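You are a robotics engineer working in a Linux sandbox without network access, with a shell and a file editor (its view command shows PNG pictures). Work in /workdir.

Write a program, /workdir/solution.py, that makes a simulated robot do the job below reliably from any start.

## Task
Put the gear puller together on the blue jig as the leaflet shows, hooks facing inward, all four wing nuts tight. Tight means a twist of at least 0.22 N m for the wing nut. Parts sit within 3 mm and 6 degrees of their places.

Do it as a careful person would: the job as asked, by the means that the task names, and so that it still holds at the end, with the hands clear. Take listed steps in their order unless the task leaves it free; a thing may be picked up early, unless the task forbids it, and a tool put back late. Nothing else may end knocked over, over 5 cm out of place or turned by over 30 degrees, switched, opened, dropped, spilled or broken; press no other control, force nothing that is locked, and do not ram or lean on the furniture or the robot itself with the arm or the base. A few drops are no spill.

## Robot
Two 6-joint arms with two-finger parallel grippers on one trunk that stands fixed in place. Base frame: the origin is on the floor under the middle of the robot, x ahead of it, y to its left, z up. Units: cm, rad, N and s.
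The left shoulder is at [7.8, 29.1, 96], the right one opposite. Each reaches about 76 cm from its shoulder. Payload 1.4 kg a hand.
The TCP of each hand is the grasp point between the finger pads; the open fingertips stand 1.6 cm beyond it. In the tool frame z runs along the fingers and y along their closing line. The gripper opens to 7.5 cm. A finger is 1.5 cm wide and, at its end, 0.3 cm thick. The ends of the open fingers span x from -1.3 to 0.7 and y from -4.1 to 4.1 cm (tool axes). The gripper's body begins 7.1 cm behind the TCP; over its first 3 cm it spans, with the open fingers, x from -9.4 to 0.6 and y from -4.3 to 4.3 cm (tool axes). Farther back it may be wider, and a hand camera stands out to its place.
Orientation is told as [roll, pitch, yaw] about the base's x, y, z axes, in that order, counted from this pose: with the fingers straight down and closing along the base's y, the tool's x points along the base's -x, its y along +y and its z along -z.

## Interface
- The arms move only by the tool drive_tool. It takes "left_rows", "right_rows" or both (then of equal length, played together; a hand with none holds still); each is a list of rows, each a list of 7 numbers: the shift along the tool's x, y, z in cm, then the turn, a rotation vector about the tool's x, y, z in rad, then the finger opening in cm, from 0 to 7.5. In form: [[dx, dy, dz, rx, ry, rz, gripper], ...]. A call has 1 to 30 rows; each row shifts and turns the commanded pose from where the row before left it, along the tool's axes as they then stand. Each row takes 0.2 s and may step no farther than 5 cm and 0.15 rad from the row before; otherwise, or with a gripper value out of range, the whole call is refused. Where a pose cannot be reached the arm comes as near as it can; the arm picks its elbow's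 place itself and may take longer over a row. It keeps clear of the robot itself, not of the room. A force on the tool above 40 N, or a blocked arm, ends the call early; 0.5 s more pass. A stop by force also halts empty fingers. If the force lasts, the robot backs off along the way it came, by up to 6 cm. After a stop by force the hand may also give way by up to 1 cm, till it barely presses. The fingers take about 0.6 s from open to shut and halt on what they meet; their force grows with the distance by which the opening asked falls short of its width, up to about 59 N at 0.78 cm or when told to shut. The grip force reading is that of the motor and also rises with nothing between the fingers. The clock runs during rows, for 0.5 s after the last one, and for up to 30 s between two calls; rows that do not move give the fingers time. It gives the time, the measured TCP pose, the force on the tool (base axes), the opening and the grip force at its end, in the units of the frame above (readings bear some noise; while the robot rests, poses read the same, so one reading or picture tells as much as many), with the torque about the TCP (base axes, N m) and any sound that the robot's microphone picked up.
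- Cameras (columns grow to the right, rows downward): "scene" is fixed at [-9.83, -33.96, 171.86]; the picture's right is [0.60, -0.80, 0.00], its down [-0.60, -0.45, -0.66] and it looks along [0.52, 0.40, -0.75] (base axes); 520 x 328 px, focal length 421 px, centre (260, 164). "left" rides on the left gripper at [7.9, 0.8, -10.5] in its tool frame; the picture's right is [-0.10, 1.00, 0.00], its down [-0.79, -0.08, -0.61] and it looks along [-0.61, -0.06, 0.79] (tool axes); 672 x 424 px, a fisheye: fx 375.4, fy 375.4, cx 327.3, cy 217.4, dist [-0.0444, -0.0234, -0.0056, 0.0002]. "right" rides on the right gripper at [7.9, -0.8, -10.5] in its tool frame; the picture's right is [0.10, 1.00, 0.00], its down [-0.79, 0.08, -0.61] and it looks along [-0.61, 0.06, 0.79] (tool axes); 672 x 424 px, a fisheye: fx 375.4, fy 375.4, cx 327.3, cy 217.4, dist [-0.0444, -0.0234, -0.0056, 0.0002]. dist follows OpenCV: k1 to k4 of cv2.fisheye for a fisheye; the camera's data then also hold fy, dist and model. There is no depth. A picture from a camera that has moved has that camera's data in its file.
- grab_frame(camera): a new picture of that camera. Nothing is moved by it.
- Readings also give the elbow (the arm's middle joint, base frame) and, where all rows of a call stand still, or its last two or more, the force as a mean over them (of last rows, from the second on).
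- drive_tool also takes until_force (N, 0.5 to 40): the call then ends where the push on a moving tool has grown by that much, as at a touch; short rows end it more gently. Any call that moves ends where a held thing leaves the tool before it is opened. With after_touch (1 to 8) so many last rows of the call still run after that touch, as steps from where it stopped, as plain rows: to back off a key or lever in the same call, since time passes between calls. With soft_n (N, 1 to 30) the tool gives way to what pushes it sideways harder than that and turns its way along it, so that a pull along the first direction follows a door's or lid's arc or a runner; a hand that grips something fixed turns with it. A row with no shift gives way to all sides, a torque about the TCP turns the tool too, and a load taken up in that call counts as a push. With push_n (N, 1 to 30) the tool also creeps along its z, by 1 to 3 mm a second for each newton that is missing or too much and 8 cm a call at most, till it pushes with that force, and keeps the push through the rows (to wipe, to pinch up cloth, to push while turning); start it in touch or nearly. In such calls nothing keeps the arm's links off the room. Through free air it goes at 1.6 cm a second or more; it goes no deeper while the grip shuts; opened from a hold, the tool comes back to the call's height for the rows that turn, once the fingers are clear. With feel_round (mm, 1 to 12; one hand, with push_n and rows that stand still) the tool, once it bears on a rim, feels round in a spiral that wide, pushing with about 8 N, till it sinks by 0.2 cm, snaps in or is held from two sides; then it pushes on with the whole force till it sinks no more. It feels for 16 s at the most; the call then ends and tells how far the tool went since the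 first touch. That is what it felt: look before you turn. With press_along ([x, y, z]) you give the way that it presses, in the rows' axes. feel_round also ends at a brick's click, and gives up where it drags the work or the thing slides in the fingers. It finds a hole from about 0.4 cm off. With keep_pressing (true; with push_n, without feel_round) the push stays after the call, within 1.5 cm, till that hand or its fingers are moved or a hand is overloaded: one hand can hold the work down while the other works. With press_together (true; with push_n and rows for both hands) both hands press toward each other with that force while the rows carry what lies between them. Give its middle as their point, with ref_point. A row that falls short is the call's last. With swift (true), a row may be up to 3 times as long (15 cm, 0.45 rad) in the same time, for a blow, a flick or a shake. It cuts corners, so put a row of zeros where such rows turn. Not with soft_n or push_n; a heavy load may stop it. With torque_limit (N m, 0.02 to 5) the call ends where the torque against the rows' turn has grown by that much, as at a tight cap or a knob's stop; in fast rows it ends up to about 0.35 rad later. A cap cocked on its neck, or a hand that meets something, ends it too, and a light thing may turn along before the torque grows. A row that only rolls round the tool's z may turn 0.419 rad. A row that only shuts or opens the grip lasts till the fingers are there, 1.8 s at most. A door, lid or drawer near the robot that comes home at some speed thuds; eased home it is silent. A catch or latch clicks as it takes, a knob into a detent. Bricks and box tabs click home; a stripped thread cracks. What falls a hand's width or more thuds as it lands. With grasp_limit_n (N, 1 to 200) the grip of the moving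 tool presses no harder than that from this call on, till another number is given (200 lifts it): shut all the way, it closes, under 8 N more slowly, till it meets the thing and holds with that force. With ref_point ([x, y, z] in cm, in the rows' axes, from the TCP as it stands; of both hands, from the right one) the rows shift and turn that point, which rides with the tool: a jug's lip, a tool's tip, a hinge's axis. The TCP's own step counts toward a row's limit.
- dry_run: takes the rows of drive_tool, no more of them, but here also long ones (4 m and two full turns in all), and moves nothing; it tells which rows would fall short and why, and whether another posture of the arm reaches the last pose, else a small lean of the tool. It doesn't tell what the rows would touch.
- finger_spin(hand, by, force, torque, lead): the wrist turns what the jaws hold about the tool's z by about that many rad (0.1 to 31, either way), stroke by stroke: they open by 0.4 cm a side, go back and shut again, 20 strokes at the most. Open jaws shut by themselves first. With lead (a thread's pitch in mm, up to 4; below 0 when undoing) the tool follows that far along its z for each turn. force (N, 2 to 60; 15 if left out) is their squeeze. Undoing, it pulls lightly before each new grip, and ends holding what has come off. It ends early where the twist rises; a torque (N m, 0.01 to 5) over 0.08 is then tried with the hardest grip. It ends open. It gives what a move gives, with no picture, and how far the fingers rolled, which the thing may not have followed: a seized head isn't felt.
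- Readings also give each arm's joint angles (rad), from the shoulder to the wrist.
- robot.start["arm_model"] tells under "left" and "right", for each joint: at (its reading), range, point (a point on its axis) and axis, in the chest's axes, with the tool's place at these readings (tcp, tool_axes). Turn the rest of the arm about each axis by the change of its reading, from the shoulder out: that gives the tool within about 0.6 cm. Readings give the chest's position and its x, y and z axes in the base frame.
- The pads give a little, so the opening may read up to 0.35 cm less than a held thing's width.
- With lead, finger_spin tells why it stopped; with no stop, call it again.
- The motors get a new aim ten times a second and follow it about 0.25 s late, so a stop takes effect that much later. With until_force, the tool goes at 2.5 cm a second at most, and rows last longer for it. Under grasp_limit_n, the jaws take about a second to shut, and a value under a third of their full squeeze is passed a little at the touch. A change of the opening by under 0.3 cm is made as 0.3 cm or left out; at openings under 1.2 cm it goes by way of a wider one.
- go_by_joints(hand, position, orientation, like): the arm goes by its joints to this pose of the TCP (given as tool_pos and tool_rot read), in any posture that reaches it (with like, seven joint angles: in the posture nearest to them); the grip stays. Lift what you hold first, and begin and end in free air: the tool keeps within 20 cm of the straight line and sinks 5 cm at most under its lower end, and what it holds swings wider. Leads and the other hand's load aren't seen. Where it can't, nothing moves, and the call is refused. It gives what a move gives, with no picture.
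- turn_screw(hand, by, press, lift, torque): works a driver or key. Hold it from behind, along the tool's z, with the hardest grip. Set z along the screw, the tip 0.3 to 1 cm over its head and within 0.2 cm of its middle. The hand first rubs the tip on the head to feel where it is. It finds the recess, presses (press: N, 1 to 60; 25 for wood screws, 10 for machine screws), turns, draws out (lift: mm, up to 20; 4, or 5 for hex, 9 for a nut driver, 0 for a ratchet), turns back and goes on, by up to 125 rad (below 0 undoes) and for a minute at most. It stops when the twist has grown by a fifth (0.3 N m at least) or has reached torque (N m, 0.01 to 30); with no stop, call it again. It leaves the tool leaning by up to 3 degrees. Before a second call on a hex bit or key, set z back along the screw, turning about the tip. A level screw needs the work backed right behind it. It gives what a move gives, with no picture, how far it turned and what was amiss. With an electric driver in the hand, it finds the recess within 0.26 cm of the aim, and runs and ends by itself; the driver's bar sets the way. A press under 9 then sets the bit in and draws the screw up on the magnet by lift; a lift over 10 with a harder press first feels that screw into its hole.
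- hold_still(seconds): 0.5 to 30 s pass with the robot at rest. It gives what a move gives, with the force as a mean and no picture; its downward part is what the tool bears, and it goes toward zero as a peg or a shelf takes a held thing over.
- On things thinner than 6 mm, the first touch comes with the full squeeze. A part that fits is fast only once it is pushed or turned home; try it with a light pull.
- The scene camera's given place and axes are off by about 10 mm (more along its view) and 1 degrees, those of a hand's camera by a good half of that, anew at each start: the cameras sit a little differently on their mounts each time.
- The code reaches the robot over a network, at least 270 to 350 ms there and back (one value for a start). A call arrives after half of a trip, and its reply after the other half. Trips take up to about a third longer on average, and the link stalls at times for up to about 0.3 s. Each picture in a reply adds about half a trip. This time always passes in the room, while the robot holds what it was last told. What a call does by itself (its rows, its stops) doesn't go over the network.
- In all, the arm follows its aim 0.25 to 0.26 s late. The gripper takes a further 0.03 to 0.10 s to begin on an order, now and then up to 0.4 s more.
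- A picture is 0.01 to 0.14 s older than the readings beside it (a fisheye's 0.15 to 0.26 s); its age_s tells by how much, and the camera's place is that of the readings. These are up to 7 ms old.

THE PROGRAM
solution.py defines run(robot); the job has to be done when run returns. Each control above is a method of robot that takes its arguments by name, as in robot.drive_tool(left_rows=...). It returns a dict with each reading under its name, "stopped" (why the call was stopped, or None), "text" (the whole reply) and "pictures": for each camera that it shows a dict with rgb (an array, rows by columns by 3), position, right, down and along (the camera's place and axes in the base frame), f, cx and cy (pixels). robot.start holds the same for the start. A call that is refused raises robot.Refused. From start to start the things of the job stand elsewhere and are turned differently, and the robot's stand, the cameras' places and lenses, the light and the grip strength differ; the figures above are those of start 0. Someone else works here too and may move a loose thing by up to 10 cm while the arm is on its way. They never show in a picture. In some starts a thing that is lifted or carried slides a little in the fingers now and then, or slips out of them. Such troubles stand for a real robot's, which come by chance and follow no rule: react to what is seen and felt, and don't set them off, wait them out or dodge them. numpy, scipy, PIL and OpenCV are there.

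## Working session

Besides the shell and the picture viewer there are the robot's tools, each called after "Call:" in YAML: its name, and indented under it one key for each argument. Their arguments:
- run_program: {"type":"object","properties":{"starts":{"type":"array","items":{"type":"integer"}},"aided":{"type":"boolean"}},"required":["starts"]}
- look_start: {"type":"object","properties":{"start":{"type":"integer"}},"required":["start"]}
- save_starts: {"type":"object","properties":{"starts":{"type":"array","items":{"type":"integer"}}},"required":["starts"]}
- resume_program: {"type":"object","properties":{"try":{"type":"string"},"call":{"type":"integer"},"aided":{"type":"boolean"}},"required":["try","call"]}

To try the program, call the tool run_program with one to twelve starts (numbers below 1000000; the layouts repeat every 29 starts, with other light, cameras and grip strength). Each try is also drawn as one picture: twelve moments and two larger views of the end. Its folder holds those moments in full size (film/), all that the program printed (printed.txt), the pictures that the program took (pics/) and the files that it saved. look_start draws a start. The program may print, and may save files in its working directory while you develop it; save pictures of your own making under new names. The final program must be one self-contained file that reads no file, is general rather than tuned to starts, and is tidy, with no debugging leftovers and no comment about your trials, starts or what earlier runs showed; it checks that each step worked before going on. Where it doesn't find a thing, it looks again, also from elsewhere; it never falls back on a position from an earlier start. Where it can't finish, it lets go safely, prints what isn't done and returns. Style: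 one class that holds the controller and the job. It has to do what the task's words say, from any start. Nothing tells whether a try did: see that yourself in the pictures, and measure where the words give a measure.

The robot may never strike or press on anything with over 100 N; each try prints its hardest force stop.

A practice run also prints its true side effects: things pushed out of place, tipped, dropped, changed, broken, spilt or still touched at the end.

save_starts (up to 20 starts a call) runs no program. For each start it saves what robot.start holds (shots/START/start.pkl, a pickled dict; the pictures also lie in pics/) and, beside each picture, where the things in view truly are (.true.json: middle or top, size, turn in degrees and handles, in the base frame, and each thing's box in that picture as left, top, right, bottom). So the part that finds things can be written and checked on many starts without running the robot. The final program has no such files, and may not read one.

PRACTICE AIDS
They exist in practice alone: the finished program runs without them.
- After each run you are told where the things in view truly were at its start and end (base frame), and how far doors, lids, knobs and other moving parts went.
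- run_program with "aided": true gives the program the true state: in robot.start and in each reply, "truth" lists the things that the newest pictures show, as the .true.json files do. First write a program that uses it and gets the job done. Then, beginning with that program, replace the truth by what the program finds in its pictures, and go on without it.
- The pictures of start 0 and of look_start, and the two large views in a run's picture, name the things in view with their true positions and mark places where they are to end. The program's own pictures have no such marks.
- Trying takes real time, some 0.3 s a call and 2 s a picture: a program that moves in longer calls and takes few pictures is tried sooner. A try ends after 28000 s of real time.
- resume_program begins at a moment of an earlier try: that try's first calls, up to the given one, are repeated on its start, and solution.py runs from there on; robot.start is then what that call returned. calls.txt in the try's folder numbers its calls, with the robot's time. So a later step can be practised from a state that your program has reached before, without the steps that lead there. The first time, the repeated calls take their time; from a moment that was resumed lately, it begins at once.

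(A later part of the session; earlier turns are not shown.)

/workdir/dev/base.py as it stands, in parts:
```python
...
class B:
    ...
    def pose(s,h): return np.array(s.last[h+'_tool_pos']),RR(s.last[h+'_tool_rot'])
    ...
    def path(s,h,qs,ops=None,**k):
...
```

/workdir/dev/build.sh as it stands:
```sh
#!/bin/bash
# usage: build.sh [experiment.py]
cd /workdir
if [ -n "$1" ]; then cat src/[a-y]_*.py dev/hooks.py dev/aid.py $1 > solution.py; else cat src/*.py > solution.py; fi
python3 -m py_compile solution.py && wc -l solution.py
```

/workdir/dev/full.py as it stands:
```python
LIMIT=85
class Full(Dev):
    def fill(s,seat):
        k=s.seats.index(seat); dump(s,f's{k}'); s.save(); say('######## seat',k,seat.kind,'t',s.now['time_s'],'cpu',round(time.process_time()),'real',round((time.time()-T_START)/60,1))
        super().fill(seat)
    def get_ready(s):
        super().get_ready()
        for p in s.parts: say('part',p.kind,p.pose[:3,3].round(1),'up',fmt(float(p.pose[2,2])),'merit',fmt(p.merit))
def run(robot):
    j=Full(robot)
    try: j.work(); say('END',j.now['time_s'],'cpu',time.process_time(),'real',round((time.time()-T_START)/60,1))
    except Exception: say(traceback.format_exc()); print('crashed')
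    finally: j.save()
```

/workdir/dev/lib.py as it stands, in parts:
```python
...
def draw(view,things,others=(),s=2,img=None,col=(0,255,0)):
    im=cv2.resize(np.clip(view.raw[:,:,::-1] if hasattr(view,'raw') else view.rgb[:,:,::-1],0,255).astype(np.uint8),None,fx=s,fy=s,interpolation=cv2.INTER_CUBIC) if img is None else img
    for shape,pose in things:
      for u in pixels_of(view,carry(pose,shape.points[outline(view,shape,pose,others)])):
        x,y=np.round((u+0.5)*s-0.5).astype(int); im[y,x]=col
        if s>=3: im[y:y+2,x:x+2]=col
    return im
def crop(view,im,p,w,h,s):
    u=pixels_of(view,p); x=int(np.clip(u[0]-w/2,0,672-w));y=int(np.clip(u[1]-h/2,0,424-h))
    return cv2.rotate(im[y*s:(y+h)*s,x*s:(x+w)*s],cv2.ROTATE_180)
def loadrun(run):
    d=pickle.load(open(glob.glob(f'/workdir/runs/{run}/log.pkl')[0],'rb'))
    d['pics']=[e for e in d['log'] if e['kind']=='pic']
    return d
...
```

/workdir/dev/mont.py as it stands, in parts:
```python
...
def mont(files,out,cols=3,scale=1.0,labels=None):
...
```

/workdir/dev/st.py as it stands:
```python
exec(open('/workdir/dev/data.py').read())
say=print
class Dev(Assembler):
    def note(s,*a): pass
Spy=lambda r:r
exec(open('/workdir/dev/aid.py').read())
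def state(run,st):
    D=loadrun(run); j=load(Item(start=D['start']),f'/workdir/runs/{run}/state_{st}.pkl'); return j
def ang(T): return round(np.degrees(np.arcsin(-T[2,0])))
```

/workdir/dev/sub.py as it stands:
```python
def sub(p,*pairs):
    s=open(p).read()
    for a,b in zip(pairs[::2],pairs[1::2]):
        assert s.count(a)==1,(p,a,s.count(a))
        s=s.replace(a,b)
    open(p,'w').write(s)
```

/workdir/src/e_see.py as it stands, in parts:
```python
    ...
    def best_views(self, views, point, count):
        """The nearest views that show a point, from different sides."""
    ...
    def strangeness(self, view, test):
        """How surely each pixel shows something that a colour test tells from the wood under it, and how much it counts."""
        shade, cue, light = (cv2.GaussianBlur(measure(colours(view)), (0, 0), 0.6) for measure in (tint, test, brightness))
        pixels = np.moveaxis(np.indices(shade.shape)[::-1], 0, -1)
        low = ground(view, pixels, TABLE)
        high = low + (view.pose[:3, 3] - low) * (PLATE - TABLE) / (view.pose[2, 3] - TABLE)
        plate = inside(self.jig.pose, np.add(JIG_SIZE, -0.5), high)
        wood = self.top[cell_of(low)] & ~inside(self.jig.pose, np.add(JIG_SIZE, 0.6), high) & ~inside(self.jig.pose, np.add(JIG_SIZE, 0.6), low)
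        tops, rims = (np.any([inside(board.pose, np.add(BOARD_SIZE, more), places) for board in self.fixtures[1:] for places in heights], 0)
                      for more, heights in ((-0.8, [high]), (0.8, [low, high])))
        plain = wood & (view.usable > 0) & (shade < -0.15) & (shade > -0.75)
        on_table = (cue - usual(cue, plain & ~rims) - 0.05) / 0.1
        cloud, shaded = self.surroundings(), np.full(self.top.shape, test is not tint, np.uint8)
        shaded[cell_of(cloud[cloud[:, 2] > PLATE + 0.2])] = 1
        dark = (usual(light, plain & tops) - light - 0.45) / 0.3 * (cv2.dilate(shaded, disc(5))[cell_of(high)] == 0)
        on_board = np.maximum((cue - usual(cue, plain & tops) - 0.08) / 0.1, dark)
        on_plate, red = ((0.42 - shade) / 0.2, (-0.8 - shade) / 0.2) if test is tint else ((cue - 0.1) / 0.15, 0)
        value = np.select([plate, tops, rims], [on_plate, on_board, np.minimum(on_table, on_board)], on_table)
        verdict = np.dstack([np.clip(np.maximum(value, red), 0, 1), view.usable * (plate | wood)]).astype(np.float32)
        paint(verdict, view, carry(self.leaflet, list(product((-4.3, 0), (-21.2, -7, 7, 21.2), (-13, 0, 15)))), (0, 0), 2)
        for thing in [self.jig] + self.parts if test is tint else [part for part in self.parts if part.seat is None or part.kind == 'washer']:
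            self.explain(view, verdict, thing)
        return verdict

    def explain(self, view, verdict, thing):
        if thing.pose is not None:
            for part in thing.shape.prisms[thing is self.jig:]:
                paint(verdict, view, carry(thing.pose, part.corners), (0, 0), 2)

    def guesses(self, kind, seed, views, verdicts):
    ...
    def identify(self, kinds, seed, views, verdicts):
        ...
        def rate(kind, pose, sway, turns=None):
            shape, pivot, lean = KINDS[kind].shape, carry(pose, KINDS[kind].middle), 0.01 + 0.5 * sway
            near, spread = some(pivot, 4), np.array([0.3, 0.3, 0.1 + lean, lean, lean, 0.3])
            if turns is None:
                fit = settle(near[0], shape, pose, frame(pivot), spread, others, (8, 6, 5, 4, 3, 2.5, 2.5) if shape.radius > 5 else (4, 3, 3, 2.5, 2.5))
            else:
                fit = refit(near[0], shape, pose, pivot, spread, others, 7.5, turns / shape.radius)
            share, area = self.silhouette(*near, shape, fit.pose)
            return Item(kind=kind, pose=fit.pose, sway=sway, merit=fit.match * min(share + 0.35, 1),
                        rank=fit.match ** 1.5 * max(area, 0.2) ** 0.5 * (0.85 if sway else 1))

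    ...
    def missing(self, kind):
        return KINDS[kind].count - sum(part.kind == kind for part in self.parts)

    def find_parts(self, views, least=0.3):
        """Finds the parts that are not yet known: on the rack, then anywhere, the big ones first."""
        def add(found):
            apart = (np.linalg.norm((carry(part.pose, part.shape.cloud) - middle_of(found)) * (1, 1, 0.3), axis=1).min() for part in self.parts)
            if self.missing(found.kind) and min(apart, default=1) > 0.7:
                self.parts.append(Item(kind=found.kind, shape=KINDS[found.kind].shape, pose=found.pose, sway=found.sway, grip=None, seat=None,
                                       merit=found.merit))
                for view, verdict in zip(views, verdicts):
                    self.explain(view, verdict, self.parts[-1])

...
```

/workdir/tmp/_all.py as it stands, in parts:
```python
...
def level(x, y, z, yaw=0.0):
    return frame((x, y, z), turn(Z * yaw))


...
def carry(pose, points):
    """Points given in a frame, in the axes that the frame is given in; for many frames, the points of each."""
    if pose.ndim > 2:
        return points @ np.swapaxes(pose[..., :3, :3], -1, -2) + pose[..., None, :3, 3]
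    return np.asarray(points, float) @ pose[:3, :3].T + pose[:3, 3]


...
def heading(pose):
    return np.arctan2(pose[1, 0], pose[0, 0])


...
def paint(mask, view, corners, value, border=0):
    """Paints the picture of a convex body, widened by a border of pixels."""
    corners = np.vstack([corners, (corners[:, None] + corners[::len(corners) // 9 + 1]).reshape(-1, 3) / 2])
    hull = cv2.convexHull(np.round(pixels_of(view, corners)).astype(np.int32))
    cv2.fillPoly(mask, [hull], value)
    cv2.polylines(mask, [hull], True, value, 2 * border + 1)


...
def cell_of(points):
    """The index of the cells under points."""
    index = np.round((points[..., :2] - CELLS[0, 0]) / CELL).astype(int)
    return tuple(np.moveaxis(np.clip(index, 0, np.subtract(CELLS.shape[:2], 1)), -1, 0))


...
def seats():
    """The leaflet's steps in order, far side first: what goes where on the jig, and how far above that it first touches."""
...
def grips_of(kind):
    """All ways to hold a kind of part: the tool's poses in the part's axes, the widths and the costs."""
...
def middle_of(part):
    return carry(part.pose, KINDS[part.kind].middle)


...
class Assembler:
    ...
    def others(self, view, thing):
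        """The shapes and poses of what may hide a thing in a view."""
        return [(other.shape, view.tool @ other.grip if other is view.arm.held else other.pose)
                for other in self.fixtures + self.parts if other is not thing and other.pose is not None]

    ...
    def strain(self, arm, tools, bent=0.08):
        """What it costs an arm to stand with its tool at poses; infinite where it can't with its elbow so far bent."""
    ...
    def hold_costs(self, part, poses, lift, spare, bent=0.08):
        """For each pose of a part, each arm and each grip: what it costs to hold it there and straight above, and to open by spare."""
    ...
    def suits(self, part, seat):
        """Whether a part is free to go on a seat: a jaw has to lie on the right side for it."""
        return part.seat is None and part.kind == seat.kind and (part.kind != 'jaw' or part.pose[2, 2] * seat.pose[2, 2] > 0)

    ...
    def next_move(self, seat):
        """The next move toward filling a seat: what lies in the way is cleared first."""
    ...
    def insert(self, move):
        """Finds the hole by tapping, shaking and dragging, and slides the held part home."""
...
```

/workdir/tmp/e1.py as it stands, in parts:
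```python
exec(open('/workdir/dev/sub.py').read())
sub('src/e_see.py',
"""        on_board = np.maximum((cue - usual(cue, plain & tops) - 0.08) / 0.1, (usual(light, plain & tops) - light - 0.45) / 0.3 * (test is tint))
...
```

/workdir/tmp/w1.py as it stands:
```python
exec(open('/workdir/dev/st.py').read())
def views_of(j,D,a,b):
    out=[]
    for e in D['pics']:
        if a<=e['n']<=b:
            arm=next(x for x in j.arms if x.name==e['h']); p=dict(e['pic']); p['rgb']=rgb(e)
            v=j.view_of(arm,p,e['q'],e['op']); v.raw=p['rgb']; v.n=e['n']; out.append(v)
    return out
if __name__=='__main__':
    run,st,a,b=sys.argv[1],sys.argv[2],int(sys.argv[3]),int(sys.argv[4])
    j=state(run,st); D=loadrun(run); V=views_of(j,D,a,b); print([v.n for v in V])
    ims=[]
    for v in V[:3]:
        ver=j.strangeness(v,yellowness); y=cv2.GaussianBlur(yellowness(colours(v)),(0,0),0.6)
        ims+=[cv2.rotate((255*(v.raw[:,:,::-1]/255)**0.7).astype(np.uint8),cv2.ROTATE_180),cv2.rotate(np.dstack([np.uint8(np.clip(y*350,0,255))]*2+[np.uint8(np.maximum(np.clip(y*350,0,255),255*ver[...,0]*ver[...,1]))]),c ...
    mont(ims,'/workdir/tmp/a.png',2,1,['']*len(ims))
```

View /workdir/tmp/a.png

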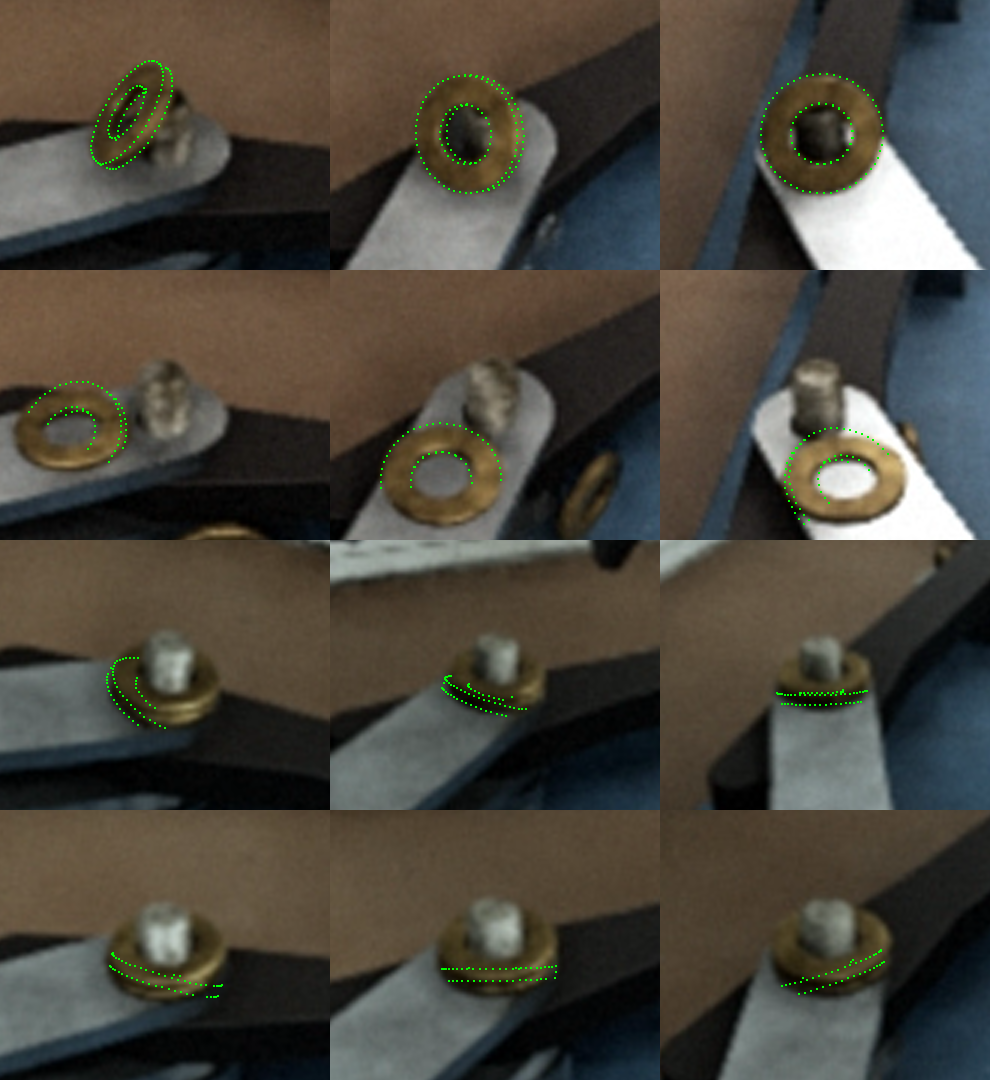

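```bash
cd /workdir && python3 - <<'E'
import sys; sys.path.insert(0,'dev')
from sub import sub
sub('src/e_see.py',
"""        on_plate, red = ((0.42 - shade) / 0.2, (-0.8 - shade) / 0.2) if test is tint else ((cue - 0.1) / 0.15, 0)
        value = np.select([plate, tops, rims], [on_plate, on_board, np.minimum(on_table, on_board)], on_table)
        verdict = np.dstack([np.clip(np.maximum(value, red), 0, 1), view.usable * (plate | wood)]).astype(np.float32)
        paint(verdict, view, carry(self.leaflet, list(product((-4.3, 0), (-21.2, -7, 7, 21.2), (-13, 0, 15)))), (0, 0), 2)
        for thing in [self.jig] + self.parts if test is tint else [part for part in self.parts if part.seat is None or part.kind == 'washer']:
            self.explain(view, verdict, thing)
        return verdict

    def explain(self, view, verdict, thing):
        if thing.pose is not None:
            for part in thing.shape.prisms[thing is self.jig:]:
                paint(verdict, view, carry(thing.pose, part.corners), (0, 0), 2)
""","""        on_plate, red = (0.42 - shade) / 0.2 if test is tint else (cue - 0.2) / 0.15, (-0.8 - shade) / 0.2
        value = np.select([plate, tops, rims], [on_plate, on_board, np.minimum(on_table, on_board)], on_table)
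        if test is tint:
            value, counts, known = np.maximum(value, red), plate | wood, [self.jig] + self.parts
        else:
            value, counts = np.minimum(value, 1 - red), (plate | wood) & (tops | ~rims)
            known = self.fixtures[1:] + [part for part in self.parts if part.seat is None or part.kind == 'washer']
        verdict = np.dstack([np.clip(value, 0, 1), view.usable * counts]).astype(np.float32)
        paint(verdict, view, carry(self.leaflet, list(product((-4.3, 0), (-21.2, -7, 7, 21.2), (-13, 0, 15)))), (0, 0), 2)
        for thing in known:
            self.explain(view, verdict, thing)
        return verdict

    def explain(self, view, verdict, thing):
        for part in thing.shape.prisms[thing in self.fixtures:]:
            paint(verdict, view, carry(thing.pose, part.corners), (0, 0), 2)
""")
E
cat > tmp/w3.py <<'E'
exec(open('/workdir/tmp/w1.py').read().split("if __name__")[0])
ims=[]
Dev.note=lambda s,*a: print('  ',*a) if a[0] in('identify',) else None
for run,st,a,n,lost in [a.split(':') for a in sys.argv[1:]]:
    n=int(n); j=state(run,st); D=loadrun(run); V=views_of(j,D,int(a),n); seat=j.seats[int(st[1:])]
    e=[e for e in D['pics'] if e['n']<=n][-1]
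    loose=[p for p in j.parts if p.kind=='washer' and p.seat is None]
    ws=[p for k,p,g,s in e['parts'] if k=='washer' and not s]
    keep=[p for p in loose if any(np.linalg.norm(p.pose[:3,3]-w[:3,3])<1 for w in ws)]
    j.parts=[p for p in j.parts if p not in loose or p in keep]; known=list(j.parts)
    print(run,[v.n for v in V],'missing',j.missing('washer'),'jig',j.jig.pose[:3,3].round(1)); t=time.time()
    j.find_parts(V); print('  %.1fs'%(time.time()-t))
    for p in j.parts:
        if p not in known:
            print('  FOUND',p.kind,p.pose[:3,3].round(2),'tilt',np.degrees(np.arccos(p.pose[2,2])).round(),round(p.merit,2),p.sway)
            nv=j.best_views(V,p.pose[:3,3],3)
            for v in (nv*3)[:3]: ims.append(crop(v,draw(v,[(p.shape,p.pose)],j.others(v,p),3),p.pose[:3,3],100,70,3))
mont(ims,'/workdir/tmp/a.png',3,1,['']*len(ims))
E
python3 tmp/w3.py 034_start61:s11:470:481:1 034_start61:s11:572:583:2
```

```text
034_start61 [471, 473, 475, 477, 479, 481] missing 1 jig [47.5  7.7 75. ]
   identify [55.6  8.6] ['washer* t52 m0.69 r0.65', 'washer* t52 m0.69 r0.66']
   identify [46.4 -7. ] []
   identify [57.2  5.4] ['washer* t75 m0.28 r0.16', 'washer* t79 m0.15 r0.08']
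   identify [48.4 29. ] []
   identify [55.6 25. ] ['washer* t59 m0.31 r0.12', 'washer* t56 m0.43 r0.18']
   identify [54.4 -1.8] []
   identify [60.  10.6] []
   identify [51.2 23.4] []
   identify [39.6 -7.8] []
  2.1s
  FOUND washer [55.45 25.34 74.95] tilt 57.0 0.43 0.3
034_start61 [573, 575, 577, 579, 581, 583] missing 2 jig [47.5  7.7 75. ]
   identify [54.8  9.4] ['washer t0 m0.78 r0.84', 'washer t0 m0.77 r0.84']
   identify [57.6 10.2] ['washer* t72 m0.43 r0.16', 'washer* t73 m0.41 r0.17']
   identify [46.4 -7. ] ['washer* t39 m0.26 r0.11', 'washer* t38 m0.24 r0.20']
   identify [51.2 23.4] []
   identify [53.6  7.4] ['washer* t91 m0.53 r0.31', 'washer* t95 m0.61 r0.39']
   identify [54.4 -1.4] ['washer* t63 m0.17 r0.07', 'washer* t59 m0.26 r0.11']
   identify [58.  -1.8] []
  2.7s
  FOUND washer [57.7  10.3  75.87] tilt 73.0 0.41 0.3
```

View /workdir/tmp/a.png

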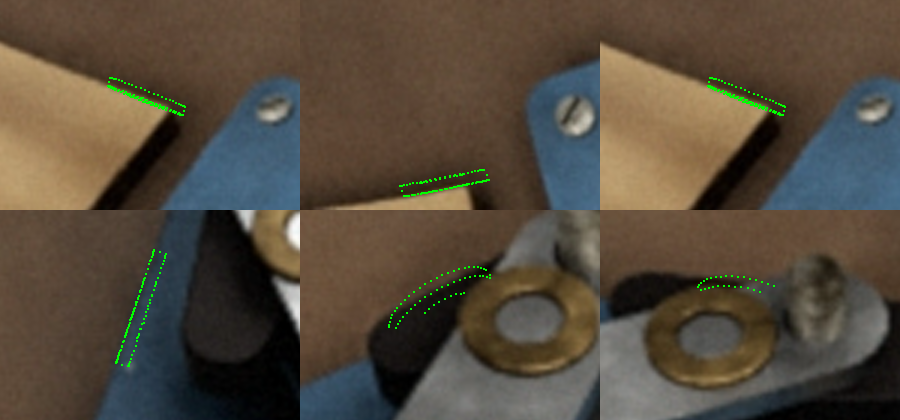

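```bash
cd /workdir && python3 - <<'E'
import sys; sys.path.insert(0,'dev')
from sub import sub
sub('src/e_see.py',
"merit=fit.match * min(share + 0.35, 1),","merit=fit.match * min(share + 0.35, 1.3 * area, 1),",
"""            apart = (np.linalg.norm((carry(part.pose, part.shape.cloud) - middle_of(found)) * (1, 1, 0.3), axis=1).min() for part in self.parts)
""","""            apart = (np.linalg.norm((carry(part.pose, part.shape.cloud) - middle_of(found)) * (1, 1, 0.3), axis=1).min()
                     for part in (self.rivals() if found.kind == 'washer' else self.parts))
""",
"""            value, counts = np.minimum(value, 1 - red), (plate | wood) & (tops | ~rims)
            known = self.fixtures[1:] + [part for part in self.parts if part.seat is None or part.kind == 'washer']
""","""            value, counts, known = np.minimum(value, 1 - red), (plate | wood) & (tops | ~rims), self.fixtures[1:] + self.rivals()
""",
'''    def explain(self, view, verdict, thing):''','''    def rivals(self):
        """The known parts that may be taken for a lost washer, which can also lie on the mounted ones."""
        return [part for part in self.parts if part.seat is None or part.kind == 'washer']

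    def explain(self, view, verdict, thing):''')
E
python3 tmp/w3.py 034_start61:s11:470:481:1 034_start61:s11:572:583:2 034_start61:s11:590:612:2; grep -n 'jig\|identify' runs/034_start61/log.txt | awk '{print $1}' | cut -d: -f2 | uniq | tr '\n' ' ' | cut -c1-900
```

```text
034_start61 [471, 473, 475, 477, 479, 481] missing 1 jig [47.5  7.7 75. ]
   identify [55.6  8.6] ['washer* t52 m0.69 r0.65', 'washer* t52 m0.69 r0.66']
  1.5s
  FOUND washer [55.4   8.77 79.32] tilt 53.0 0.69 0.3
034_start61 [573, 575, 577, 579, 581, 583] missing 2 jig [47.5  7.7 75. ]
   identify [54.8  9.4] ['washer t0 m0.78 r0.84', 'washer t0 m0.77 r0.84']
   identify [57.6 10.2] []
   identify [46.4 -7. ] []
   identify [51.2 23.4] []
   identify [53.6  7.4] ['washer* t92 m0.72 r0.52', 'washer* t92 m0.72 r0.52']
  1.8s
  FOUND washer [54.65  9.81 78.42] tilt 0.0 0.78 0
  FOUND washer [54.25  6.89 75.99] tilt 93.0 0.72 0.3
034_start61 [592, 594, 596, 599, 603, 605, 607, 609, 611] missing 2 jig [47.5  7.7 75. ]
   identify [53.6  6.6] ['washer* t91 m0.67 r0.52', 'washer* t90 m0.74 r0.65']
   identify [54.8  9.8] ['washer t0 m0.46 r0.44', 'washer t0 m0.45 r0.43']
   identify [ 46.4 -10.2] []
   identify [56.8 12.2] []
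   identify [ 66.  -15.4] []
   identify [59.6 14.6] []
   identify [ 49.2 -44.2] []
   identify [61.2 15.4] []
   identify [54.4 -2.2] []
  2.8s
  FOUND washer [53.94  7.   76.03] tilt 90.0 0.74 0.3
  FOUND washer [54.4   9.9  78.36] tilt 0.0 0.46 0
98 113 124 127 147 161 164 167 179 184 187 200 210 213 254 260 274 281 296 304 318 325 339 345 387 393 410 417 433 444 454 464 467 475 481 489 497 503 520 533 547 561 564 567 577 583 596 607 613 626 634 647 653 659 675 688 694 706 718 730 740 752 763 766 780 809 821 839 845 848 856 870 884 896 899 908 960 1012 
```

View /workdir/tmp/a.png

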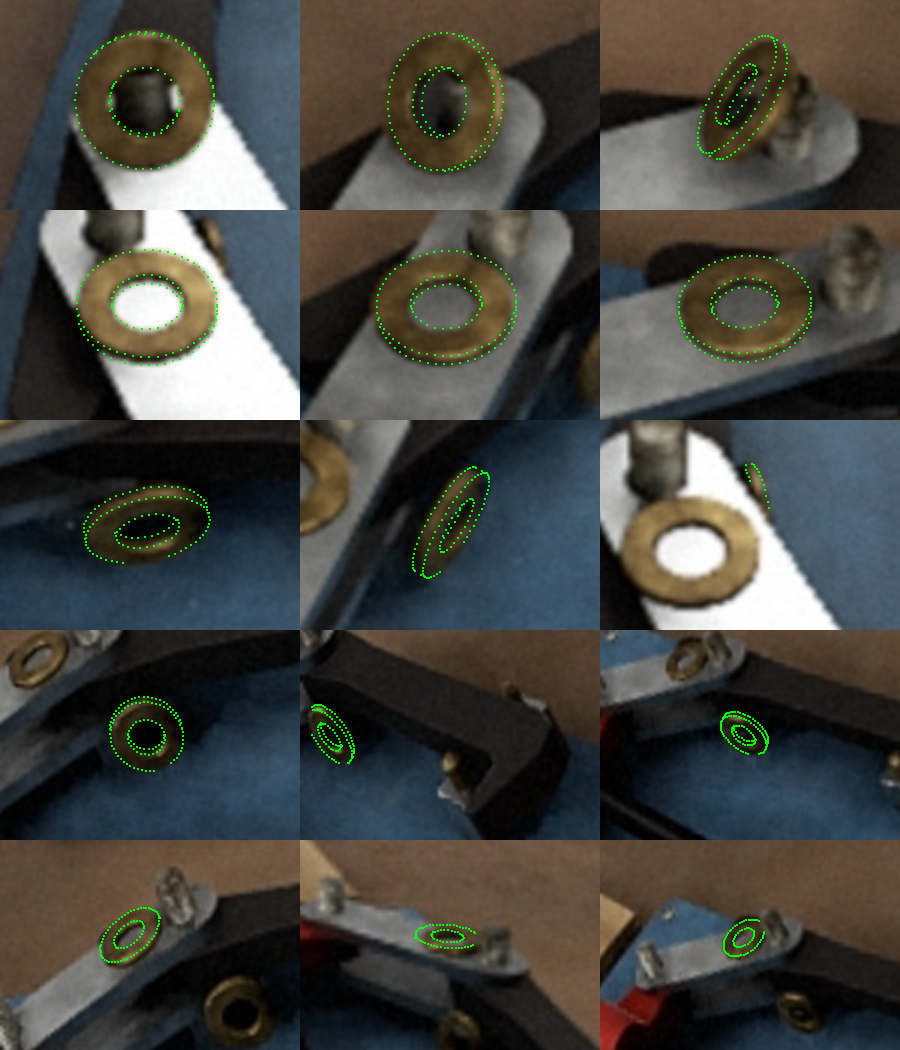

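```bash
cd /workdir && cat dev/det.py; cat dev/data.py; ls tmp/det_bak | head -40
```

```text
exec(open('/workdir/dev/data.py').read())
def mosaic(j,V,sc=0.125):
    c=j.jig.pose[:3,3]
    xs,ys=np.arange(c[0]+32,c[0]-28,-sc),np.arange(c[1]+56,c[1]-62,-sc)
    cells=np.stack(np.meshgrid(xs,ys,[75.0],indexing='ij'),-1)[:,:,0]
    im=np.zeros(cells.shape,np.uint8); best=np.full(cells.shape[:2],1e9)
    for v in V:
        at=pixels_of(v,cells); d=np.linalg.norm(cells-v.pose[:3,3],axis=-1)+1e9*(sample(v.usable,at,cv2.INTER_NEAREST)==0)
        d=np.linalg.norm((cells-v.pose[:3,3])[...,:2],axis=-1)+d*0.3
        m=d<best; im[m]=(255*(sample(v.raw,at)[m]/255)**0.75)[:,::-1]; best[m]=d[m]
    px=lambda p:np.round(np.c_[(ys[0]-p[:,1])/sc,(xs[0]-p[:,0])/sc]).astype(int)
    for t in j.fixtures+j.parts:
        col={'bolt':(0,255,0),'nut':(255,0,255),'jaw':(0,255,255),'yoke':(255,255,0)}.get(t.kind,(255,255,255))
        for pr in t.shape.prisms[:1 if t in j.fixtures else 9]:
            cv2.polylines(im,[cv2.convexHull(px(carry(t.pose,pr.corners)).astype(np.int32))],True,col,1)
    b,h=j.boxes[-4]; cv2.polylines(im,[px(carry(b,[(-h[0],-h[1],-13),(-h[0],h[1],-13)])).astype(np.int32)],False,(0,0,255),1)
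    return im
NAMES={'link bolt':'bolt','wing nut':'nut','puller link':'link','brass washer':'washer','puller jaw':'jaw','puller yoke':'yoke'}
def run(s,verbose=False):
    j,V,T=survey(s); t=time.time(); notes=[]
    j.note=lambda *a:notes.append(' '.join(map(str,a)))
    for v in V[4:20]:
        f=j.jig_fit(v,0.3)
        if f: j.sightings.append(Item(arm=v.arm,joints=v.joints,camera=inverse(f.pose)@v.pose,doubt=f.doubt+np.diag(np.repeat([0.06,0.002],3)**2)))
    j.sharpen(V); j.chart(V); t1=time.time(); j.find_parts(V); t2=time.time()
    out=f'{s}: t {t1-t:.0f}+{t2-t1:.0f} n{len(j.sightings)} '+notes[0]+' missing '+str({k:j.missing(k) for k in KINDS if j.missing(k)})
    for tr in T:
        k=NAMES.get(tr['name'])
        if k:
            ds=[(np.linalg.norm((carry(p.pose,(p.shape.cloud.min(0)+p.shape.cloud.max(0))/2)-tr['centre'])*(1,1,3)),p) for p in j.parts if p.kind==k]
            d,p=min(ds,key=lambda x:x[0],default=(99,None))
            tilt=p and np.degrees(np.arccos(p.pose[2,2]))
            if d>4.5 or abs(tilt-tr['tilt'])>8: out+=f"\n   ?? {k} {tr['centre']} t{tr['tilt']} d={d:.1f} tilt={tilt}"
    out+='\n   '+' '.join(f"{k}:"+','.join('%.2f'%p.merit for p in j.parts if p.kind==k) for k in KINDS)
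    print(out,flush=True)
    if verbose: print('\n'.join(n for n in notes if n.startswith('ident')))
    cv2.imwrite(f'/workdir/tmp/det{s}.png',mosaic(j,V))
    pickle.dump(dict(errors=[a.error for a in j.arms],fixtures=[f.pose for f in j.fixtures],parts=[(p.kind,p.pose,p.sway) for p in j.parts],boxes=j.boxes,top=j.top,heights=j.heights),open(f'/workdir/tmp/det{s}.pkl','wb'))
    return j,V
if __name__=='__main__':
    cv2.setNumThreads(1)
    for s in sys.argv[1:]: run(int(s),len(sys.argv)<4)
exec(open('/workdir/dev/lib.py').read())
RUNS={int(r.split('start')[1]):r.split('/')[-1] for r in sorted(glob.glob('/workdir/runs/02[345]_*'))}
def survey(s):
    run=RUNS[s]; d=loadrun(run); j=Assembler(Item(start=d['start'])); A={a.name:a for a in j.arms}
    (j.arms[0].error,j.arms[1].error),j.jig.pose=pickle.load(open(f'/workdir/runs/{run}/cal.pkl','rb'))
    j.note=lambda *a:None
    views=[];T={}
    for e in d['pics']:
        p=dict(e['pic']);p['rgb']=rgb(e); v=j.view_of(A[e['h']],p,e['q'],e['op']); v.raw=p['rgb']; v.tag=e.get('tag'); views.append(v)
        for t in e['truth'] or (): T[(t['name'],tuple(np.round(np.array(t['centre'])/1.0)))]=t
    return j,views,list(T.values())
def job(s,views=False):
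    """a job with the detector's saved findings"""
    if views: j,V,T=survey(s)
    else: j=Assembler(Item(start=pickle.load(open(f'/workdir/shots/{s}/start.pkl','rb')))) if 0 else Assembler(Item(start=loadrun(RUNS[s])['start'])); V=None
    d=pickle.load(open(f'/workdir/tmp/det{s}.pkl','rb')); j.note=lambda *a:None
    for a,e in zip(j.arms,d['errors']): a.error=e
    j.jig.pose=d['fixtures'][0]; j.fixtures[1:]=[Item(kind=k,shape=sh,pose=p) for (k,sh),p in zip(BOARDS.items(),d['fixtures'][1:])]
    j.parts=[Item(kind=k,shape=KINDS[k].shape,pose=p,sway=w,grip=None,seat=None,merit=0.6) for k,p,w in d['parts']]
    j.boxes,j.top,j.heights=j.stand+d['boxes'][-4:],d['top'],d['heights']; j.leaflet=d['boxes'][-4][0]
    for v in V or (): v.pose,v.tool=j.camera(v.arm,v.joints),tool_at(v.arm,v.joints)
    return (j,V) if views else j
det0.pkl
det1.pkl
det10.pkl
det11.pkl
det12.pkl
det13.pkl
det14.pkl
det15.pkl
det16.pkl
det17.pkl
det18.pkl
det19.pkl
det2.pkl
det20.pkl
det21.pkl
det23.pkl
det25.pkl
det26.pkl
det27.pkl
det28.pkl
det3.pkl
det4.pkl
det5.pkl
det6.pkl
det7.pkl
det8.pkl
det9.pkl
```

```bash
cd /workdir && (python3 dev/det.py 3 4 8 13 19 > tmp/d1.txt 2>&1; FULL=1 python3 dev/plansim.py 27 13 4 > tmp/p1.txt 2>&1) & cd /workdir; python3 dev/det.py 25 27 0 9 17 > tmp/d2.txt 2>&1; python3 dev/fake.py 0 2>&1 | tail -5; wait; cat tmp/d1.txt tmp/d2.txt tmp/p1.txt
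```

```text
   122 !! trouble a bolt would not go into its place
   205 !! trouble a bolt would not go into its place
   452 !! trouble a bolt would not go into its place
0 ok calls 1073 rows 6285 cpu 38
3: t 3+42 n37 boards [[0.54, 0.62], [0.29, 0.51]] missing {}
   ?? bolt [67.5, -33.7, 76.0] t0 d=4.8 tilt=0.0038306010163231484
   bolt:0.68,0.70,0.61,0.59 link:0.66,0.66,0.67,0.71 washer:0.56,0.58,0.64,0.58 nut:0.65,0.71,0.72,0.55 jaw:0.89,0.89 yoke:0.58
4: t 3+28 n39 boards [[0.55, 0.58], [0.32, 0.57]] missing {}
   bolt:0.67,0.76,0.63,0.61 link:0.62,0.73,0.76,0.80 washer:0.63,0.63,0.71,0.76 nut:0.81,0.65,0.78,0.64 jaw:0.74,0.77 yoke:0.73
8: t 4+39 n39 boards [[0.51, 0.53], [0.31, 0.55]] missing {}
   bolt:0.73,0.64,0.66,0.56 link:0.80,0.60,0.60,0.54 washer:0.66,0.67,0.66,0.68 nut:0.76,0.70,0.67,0.60 jaw:0.73,0.85 yoke:0.73
13: t 3+42 n36 boards [[0.57, 0.59], [0.25, 0.47]] missing {'nut': 1}
   bolt:0.68,0.63,0.57,0.56 link:0.64,0.77,0.79,0.78 washer:0.67,0.74,0.72,0.69 nut:0.66,0.59,0.53 jaw:0.61,0.55 yoke:0.60
19: t 3+39 n35 boards [[0.56, 0.56], [0.28, 0.53]] missing {}
   ?? yoke [28.4, 40.9, 76.1] t25 d=1.0 tilt=36.024802319825014
   bolt:0.66,0.69,0.61,0.47 link:0.70,0.74,0.80,0.74 washer:0.66,0.60,0.66,0.67 nut:0.71,0.68,0.62,0.61 jaw:0.69,0.61 yoke:0.54
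25: t 3+43 n38 boards [[0.52, 0.55], [0.34, 0.62]] missing {}
   bolt:0.62,0.63,0.54,0.53 link:0.57,0.63,0.67,0.70 washer:0.60,0.62,0.62,0.63 nut:0.63,0.68,0.68,0.60 jaw:0.64,0.58 yoke:0.70
27: t 3+32 n39 boards [[0.61, 0.62], [0.34, 0.67]] missing {}
   bolt:0.65,0.66,0.65,0.55 link:0.59,0.71,0.76,0.73 washer:0.67,0.64,0.70,0.65 nut:0.66,0.74,0.73,0.75 jaw:0.77,0.83 yoke:0.78
0: t 3+42 n40 boards [[0.51, 0.54], [0.3, 0.59]] missing {}
   bolt:0.64,0.72,0.56,0.56 link:0.65,0.83,0.80,0.79 washer:0.60,0.57,0.68,0.67 nut:0.69,0.65,0.65,0.60 jaw:0.68,0.76 yoke:0.72
9: t 3+25 n38 boards [[0.62, 0.6], [0.31, 0.64]] missing {}
   bolt:0.67,0.64,0.61,0.59 link:0.72,0.71,0.76,0.75 washer:0.73,0.70,0.70,0.69 nut:0.71,0.72,0.73,0.72 jaw:0.76,0.80 yoke:0.60
17: t 3+22 n39 boards [[0.67, 0.71], [0.37, 0.67]] missing {}
   bolt:0.69,0.70,0.64,0.62 link:0.66,0.78,0.82,0.80 washer:0.66,0.66,0.68,0.66 nut:0.63,0.80,0.68,0.67 jaw:0.82,0.83 yoke:0.69
{'bolt': 2244, 'link': 252, 'washer': 1512, 'nut': 604, 'jaw': 2084, 'yoke': 2764} 1.6987454891204834
27 [48. 16.] 26s bL15 bL30 bL-0 bL20 l~R20(5) lL10 lR35 yL35 jL-10 jL5 l~R20(6) lL10 lR35 wL20 wL25 w~R5(7) wL5 wR25 nL20 nL20 n~R5 nL10 n~R-33T^(14) nR40(5)
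13 [41.  1.] 37s y~R20(6) bR20 bR20 bR10 b~R53^(10) bR30 l~R5(6) lL10 lR5 yR20 jL25 jL15 l~R5(6) lL10 lR15 wR20 wR25 wR10 wR-5 n~L-10(6) nL25 n~R5T^(18) n~R48T^(14) nR30 FAIL[nut-4] <[ 33.9 -14.9  75.3] up-0.53 yaw-174 reach[20 64] ok[0 0] seat[3190 2061]> FAIL[nut-8]
4 [47. 26.] 39s j~L15(5) bL-5 b~R35 bL-0 b~R50(7) bL5 b~R-36^(12) bL40 lL25 lL35 y~L8/40(10) yL-5 jL-5 jL5 lL45 l~R15(6) lL25 wL15 wL5 wL15 wL25 nL15 nL5 nL10 n~R-0 nL15
```

```bash
cd /workdir && grep '^part nut' runs/034_start71/log.txt; grep '=== move nut\|trouble\|####.*nut' runs/034_start71/log.txt | cut -c1-140; cat > tmp/n1.py <<'E'
exec(open('/workdir/dev/st.py').read())
j=state('034_start71','s15')
print([f.pose[:3,3].round(1) for f in j.fixtures],[round(heading(f.pose),2) for f in j.fixtures])
for seat in j.seats[15:]:
    for n in range(6):
        try: m=j.next_move(seat)
        except Failed as e:
            print('FAIL',e)
            for p in j.parts:
                if j.suits(p,seat):
                    g=grips_of(p.kind); T=p.pose@g.tools; st=np.array([j.strain(a,T) for a in j.arms]); hc=j.hold_costs(p,[p.pose],2,1.2)
                    print(f"<{p.pose[:3,3].round(1)} up{p.pose[2,2]:.2f} yaw{np.degrees(heading(p.pose)):.0f} reach{np.isfinite(st).sum(1)} ok{np.isfinite(hc).sum((0,2))} min{hc.min():.1f}>")
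            break
        p=m.part; print(m.arm.name,p.pose[:3,3].round(1),'up %.2f'%p.pose[2,2],'tilt',ang(p.pose@m.tool),'w',m.width,'->',m.pose[:3,3].round(1),'up %.2f'%m.pose[2,2],ang(m.pose@m.tool),'cost %.1f'%m.cost,bool(m.seat)); p.pose=m.pose
        if p.pose[2,2]>.5 and not m.seat: p.pose=level(*p.pose[:2,3],j.heights[cell_of(p.pose[:3,3])],heading(p.pose))
        if m.seat: p.seat=seat; seat.part=p; break
E
python3 tmp/n1.py
```

```text
part nut [ 49.5 -15.6  75.3] up -0.53 merit 0.68
part nut [ 34.1 -14.1  74.5] up 0.68 merit 0.76
part nut [ 22.4 -10.   74. ] up 1.00 merit 0.71
part nut [ 23.6 -19.8  74.8] up 0.61 merit 0.55
######## seat 15 nut t 1107.3 cpu 109 real 19.5
588 === move nut nut right True 2.23 [62.9, -37.5, 74.0] 30.00 1.88 1107.30
695 !! trouble a nut was missed
######## seat 16 nut t 1552.0 cpu 123 real 29.3
792 === move nut nut left True 2.74 [22.4, -10.0, 74.0] 0.00 1.88 1552.00
799 !! trouble the arm was stopped
871 === move nut nut left True 2.75 [22.4, -10.0, 74.0] -0.00 1.88 1730.00
878 !! trouble the arm was stopped
888 === move nut nut left True 3.55 [22.4, -10.0, 74.0] -0.00 1.88 1782.80
901 !! trouble the arm was stopped
967 === move nut nut left True 3.85 [22.4, -10.1, 74.0] -0.00 1.88 1953.80
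977 !! trouble the arm was stopped
1055 === move nut nut left True 4.65 [22.5, -10.0, 74.0] -0.00 1.88 2187.60
1064 !! trouble the arm was stopped
1142 === move nut nut left True 5.06 [22.4, -10.0, 74.0] -0.00 1.88 2411.10
1153 !! trouble the arm was stopped
1163 === move nut nut left True 5.81 [22.4, -10.0, 74.0] -0.00 1.88 2472.10
1174 !! trouble the arm was stopped
1240 === move nut nut right False 5.37 [22.4, -10.0, 74.0] -10.00 1.88 2642.70
1265 === move nut nut left True 2.26 [24.3, 1.0, 74.0] 0.00 1.88 2709.10
######## seat 17 nut t 3044.8 cpu 476 real 62.1
1398 === move nut nut right False 18.37 [49.5, -15.6, 75.3] 5.00 4.28 3044.80
1426 === move nut nut left False 13.40 [36.7, -23.4, 76.2] 45.00 4.28 3096.60
1454 === move nut nut left True 0.17 [37.1, 42.8, 74.9] 5.00 1.88 3151.80
######## seat 18 nut t 3445.9 cpu 494 real 76.3
1571 !! trouble no way was found to bring a nut to its place
1623 === move nut nut right False 10.12 [23.5, -19.8, 74.8] 15.62 1.88 3530.60
1632 !! trouble the arm was stopped
1709 !! trouble no way was found to bring a nut to its place
1761 === move nut nut right True 14.62 [23.6, -19.7, 74.7] 5.88 1.88 3848.30
[array([41.3,  0.8, 75. ]), array([ 39.1, -31.2,  74.8]), array([40.6, 35.8, 74.9])] [np.float64(0.02), np.float64(0.02), np.float64(-0.03)]
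right [ 62.9 -37.5  74. ] up 1.00 tilt 30 w 1.88 -> [49.1  1.1 78.6] up 1.00 30 cost 2.2 True
left [ 22.4 -10.   74. ] up 1.00 tilt -10 w 1.88 -> [45.1  6.9 78.6] up 1.00 -10 cost 6.0 True
right [ 23.6 -19.8  74.9] up 0.61 tilt 22 w 1.88 -> [ 31.6 -49.4  74. ] up 1.00 -30 cost 12.6 False
right [ 31.6 -49.4  74. ] up 1.00 tilt 10 w 1.88 -> [37.1  6.7 78.6] up 1.00 10 cost 0.1 True
right [ 49.5 -15.6  75.3] up -0.53 tilt 0 w 4.28 -> [26.8 -9.2 75.3] up -0.53 0 cost 18.2 False
left [26.8 -9.2 75.3] up -0.53 tilt 45 w 4.28 -> [32.1 34.9 75.5] up 0.72 -33 cost 13.1 False
left [32.1 34.9 74.9] up 1.00 tilt -10 w 1.88 -> [33.5  0.8 78.6] up 1.00 -10 cost 0.8 True
```

```bash
cd /workdir && cp -r src src_ctx10a && dev/build.sh dev/full.py && free -m && df -h /workdir | tail -1 && du -sh runs
```

```text
2213 solution.py
               total        used        free      shared  buff/cache   available
Mem:            3984         372        3220          13         655        3612
Swap:              0           0           0
/dev/vda        252G  9.1G   73G  12% /
7.4G	runs
```

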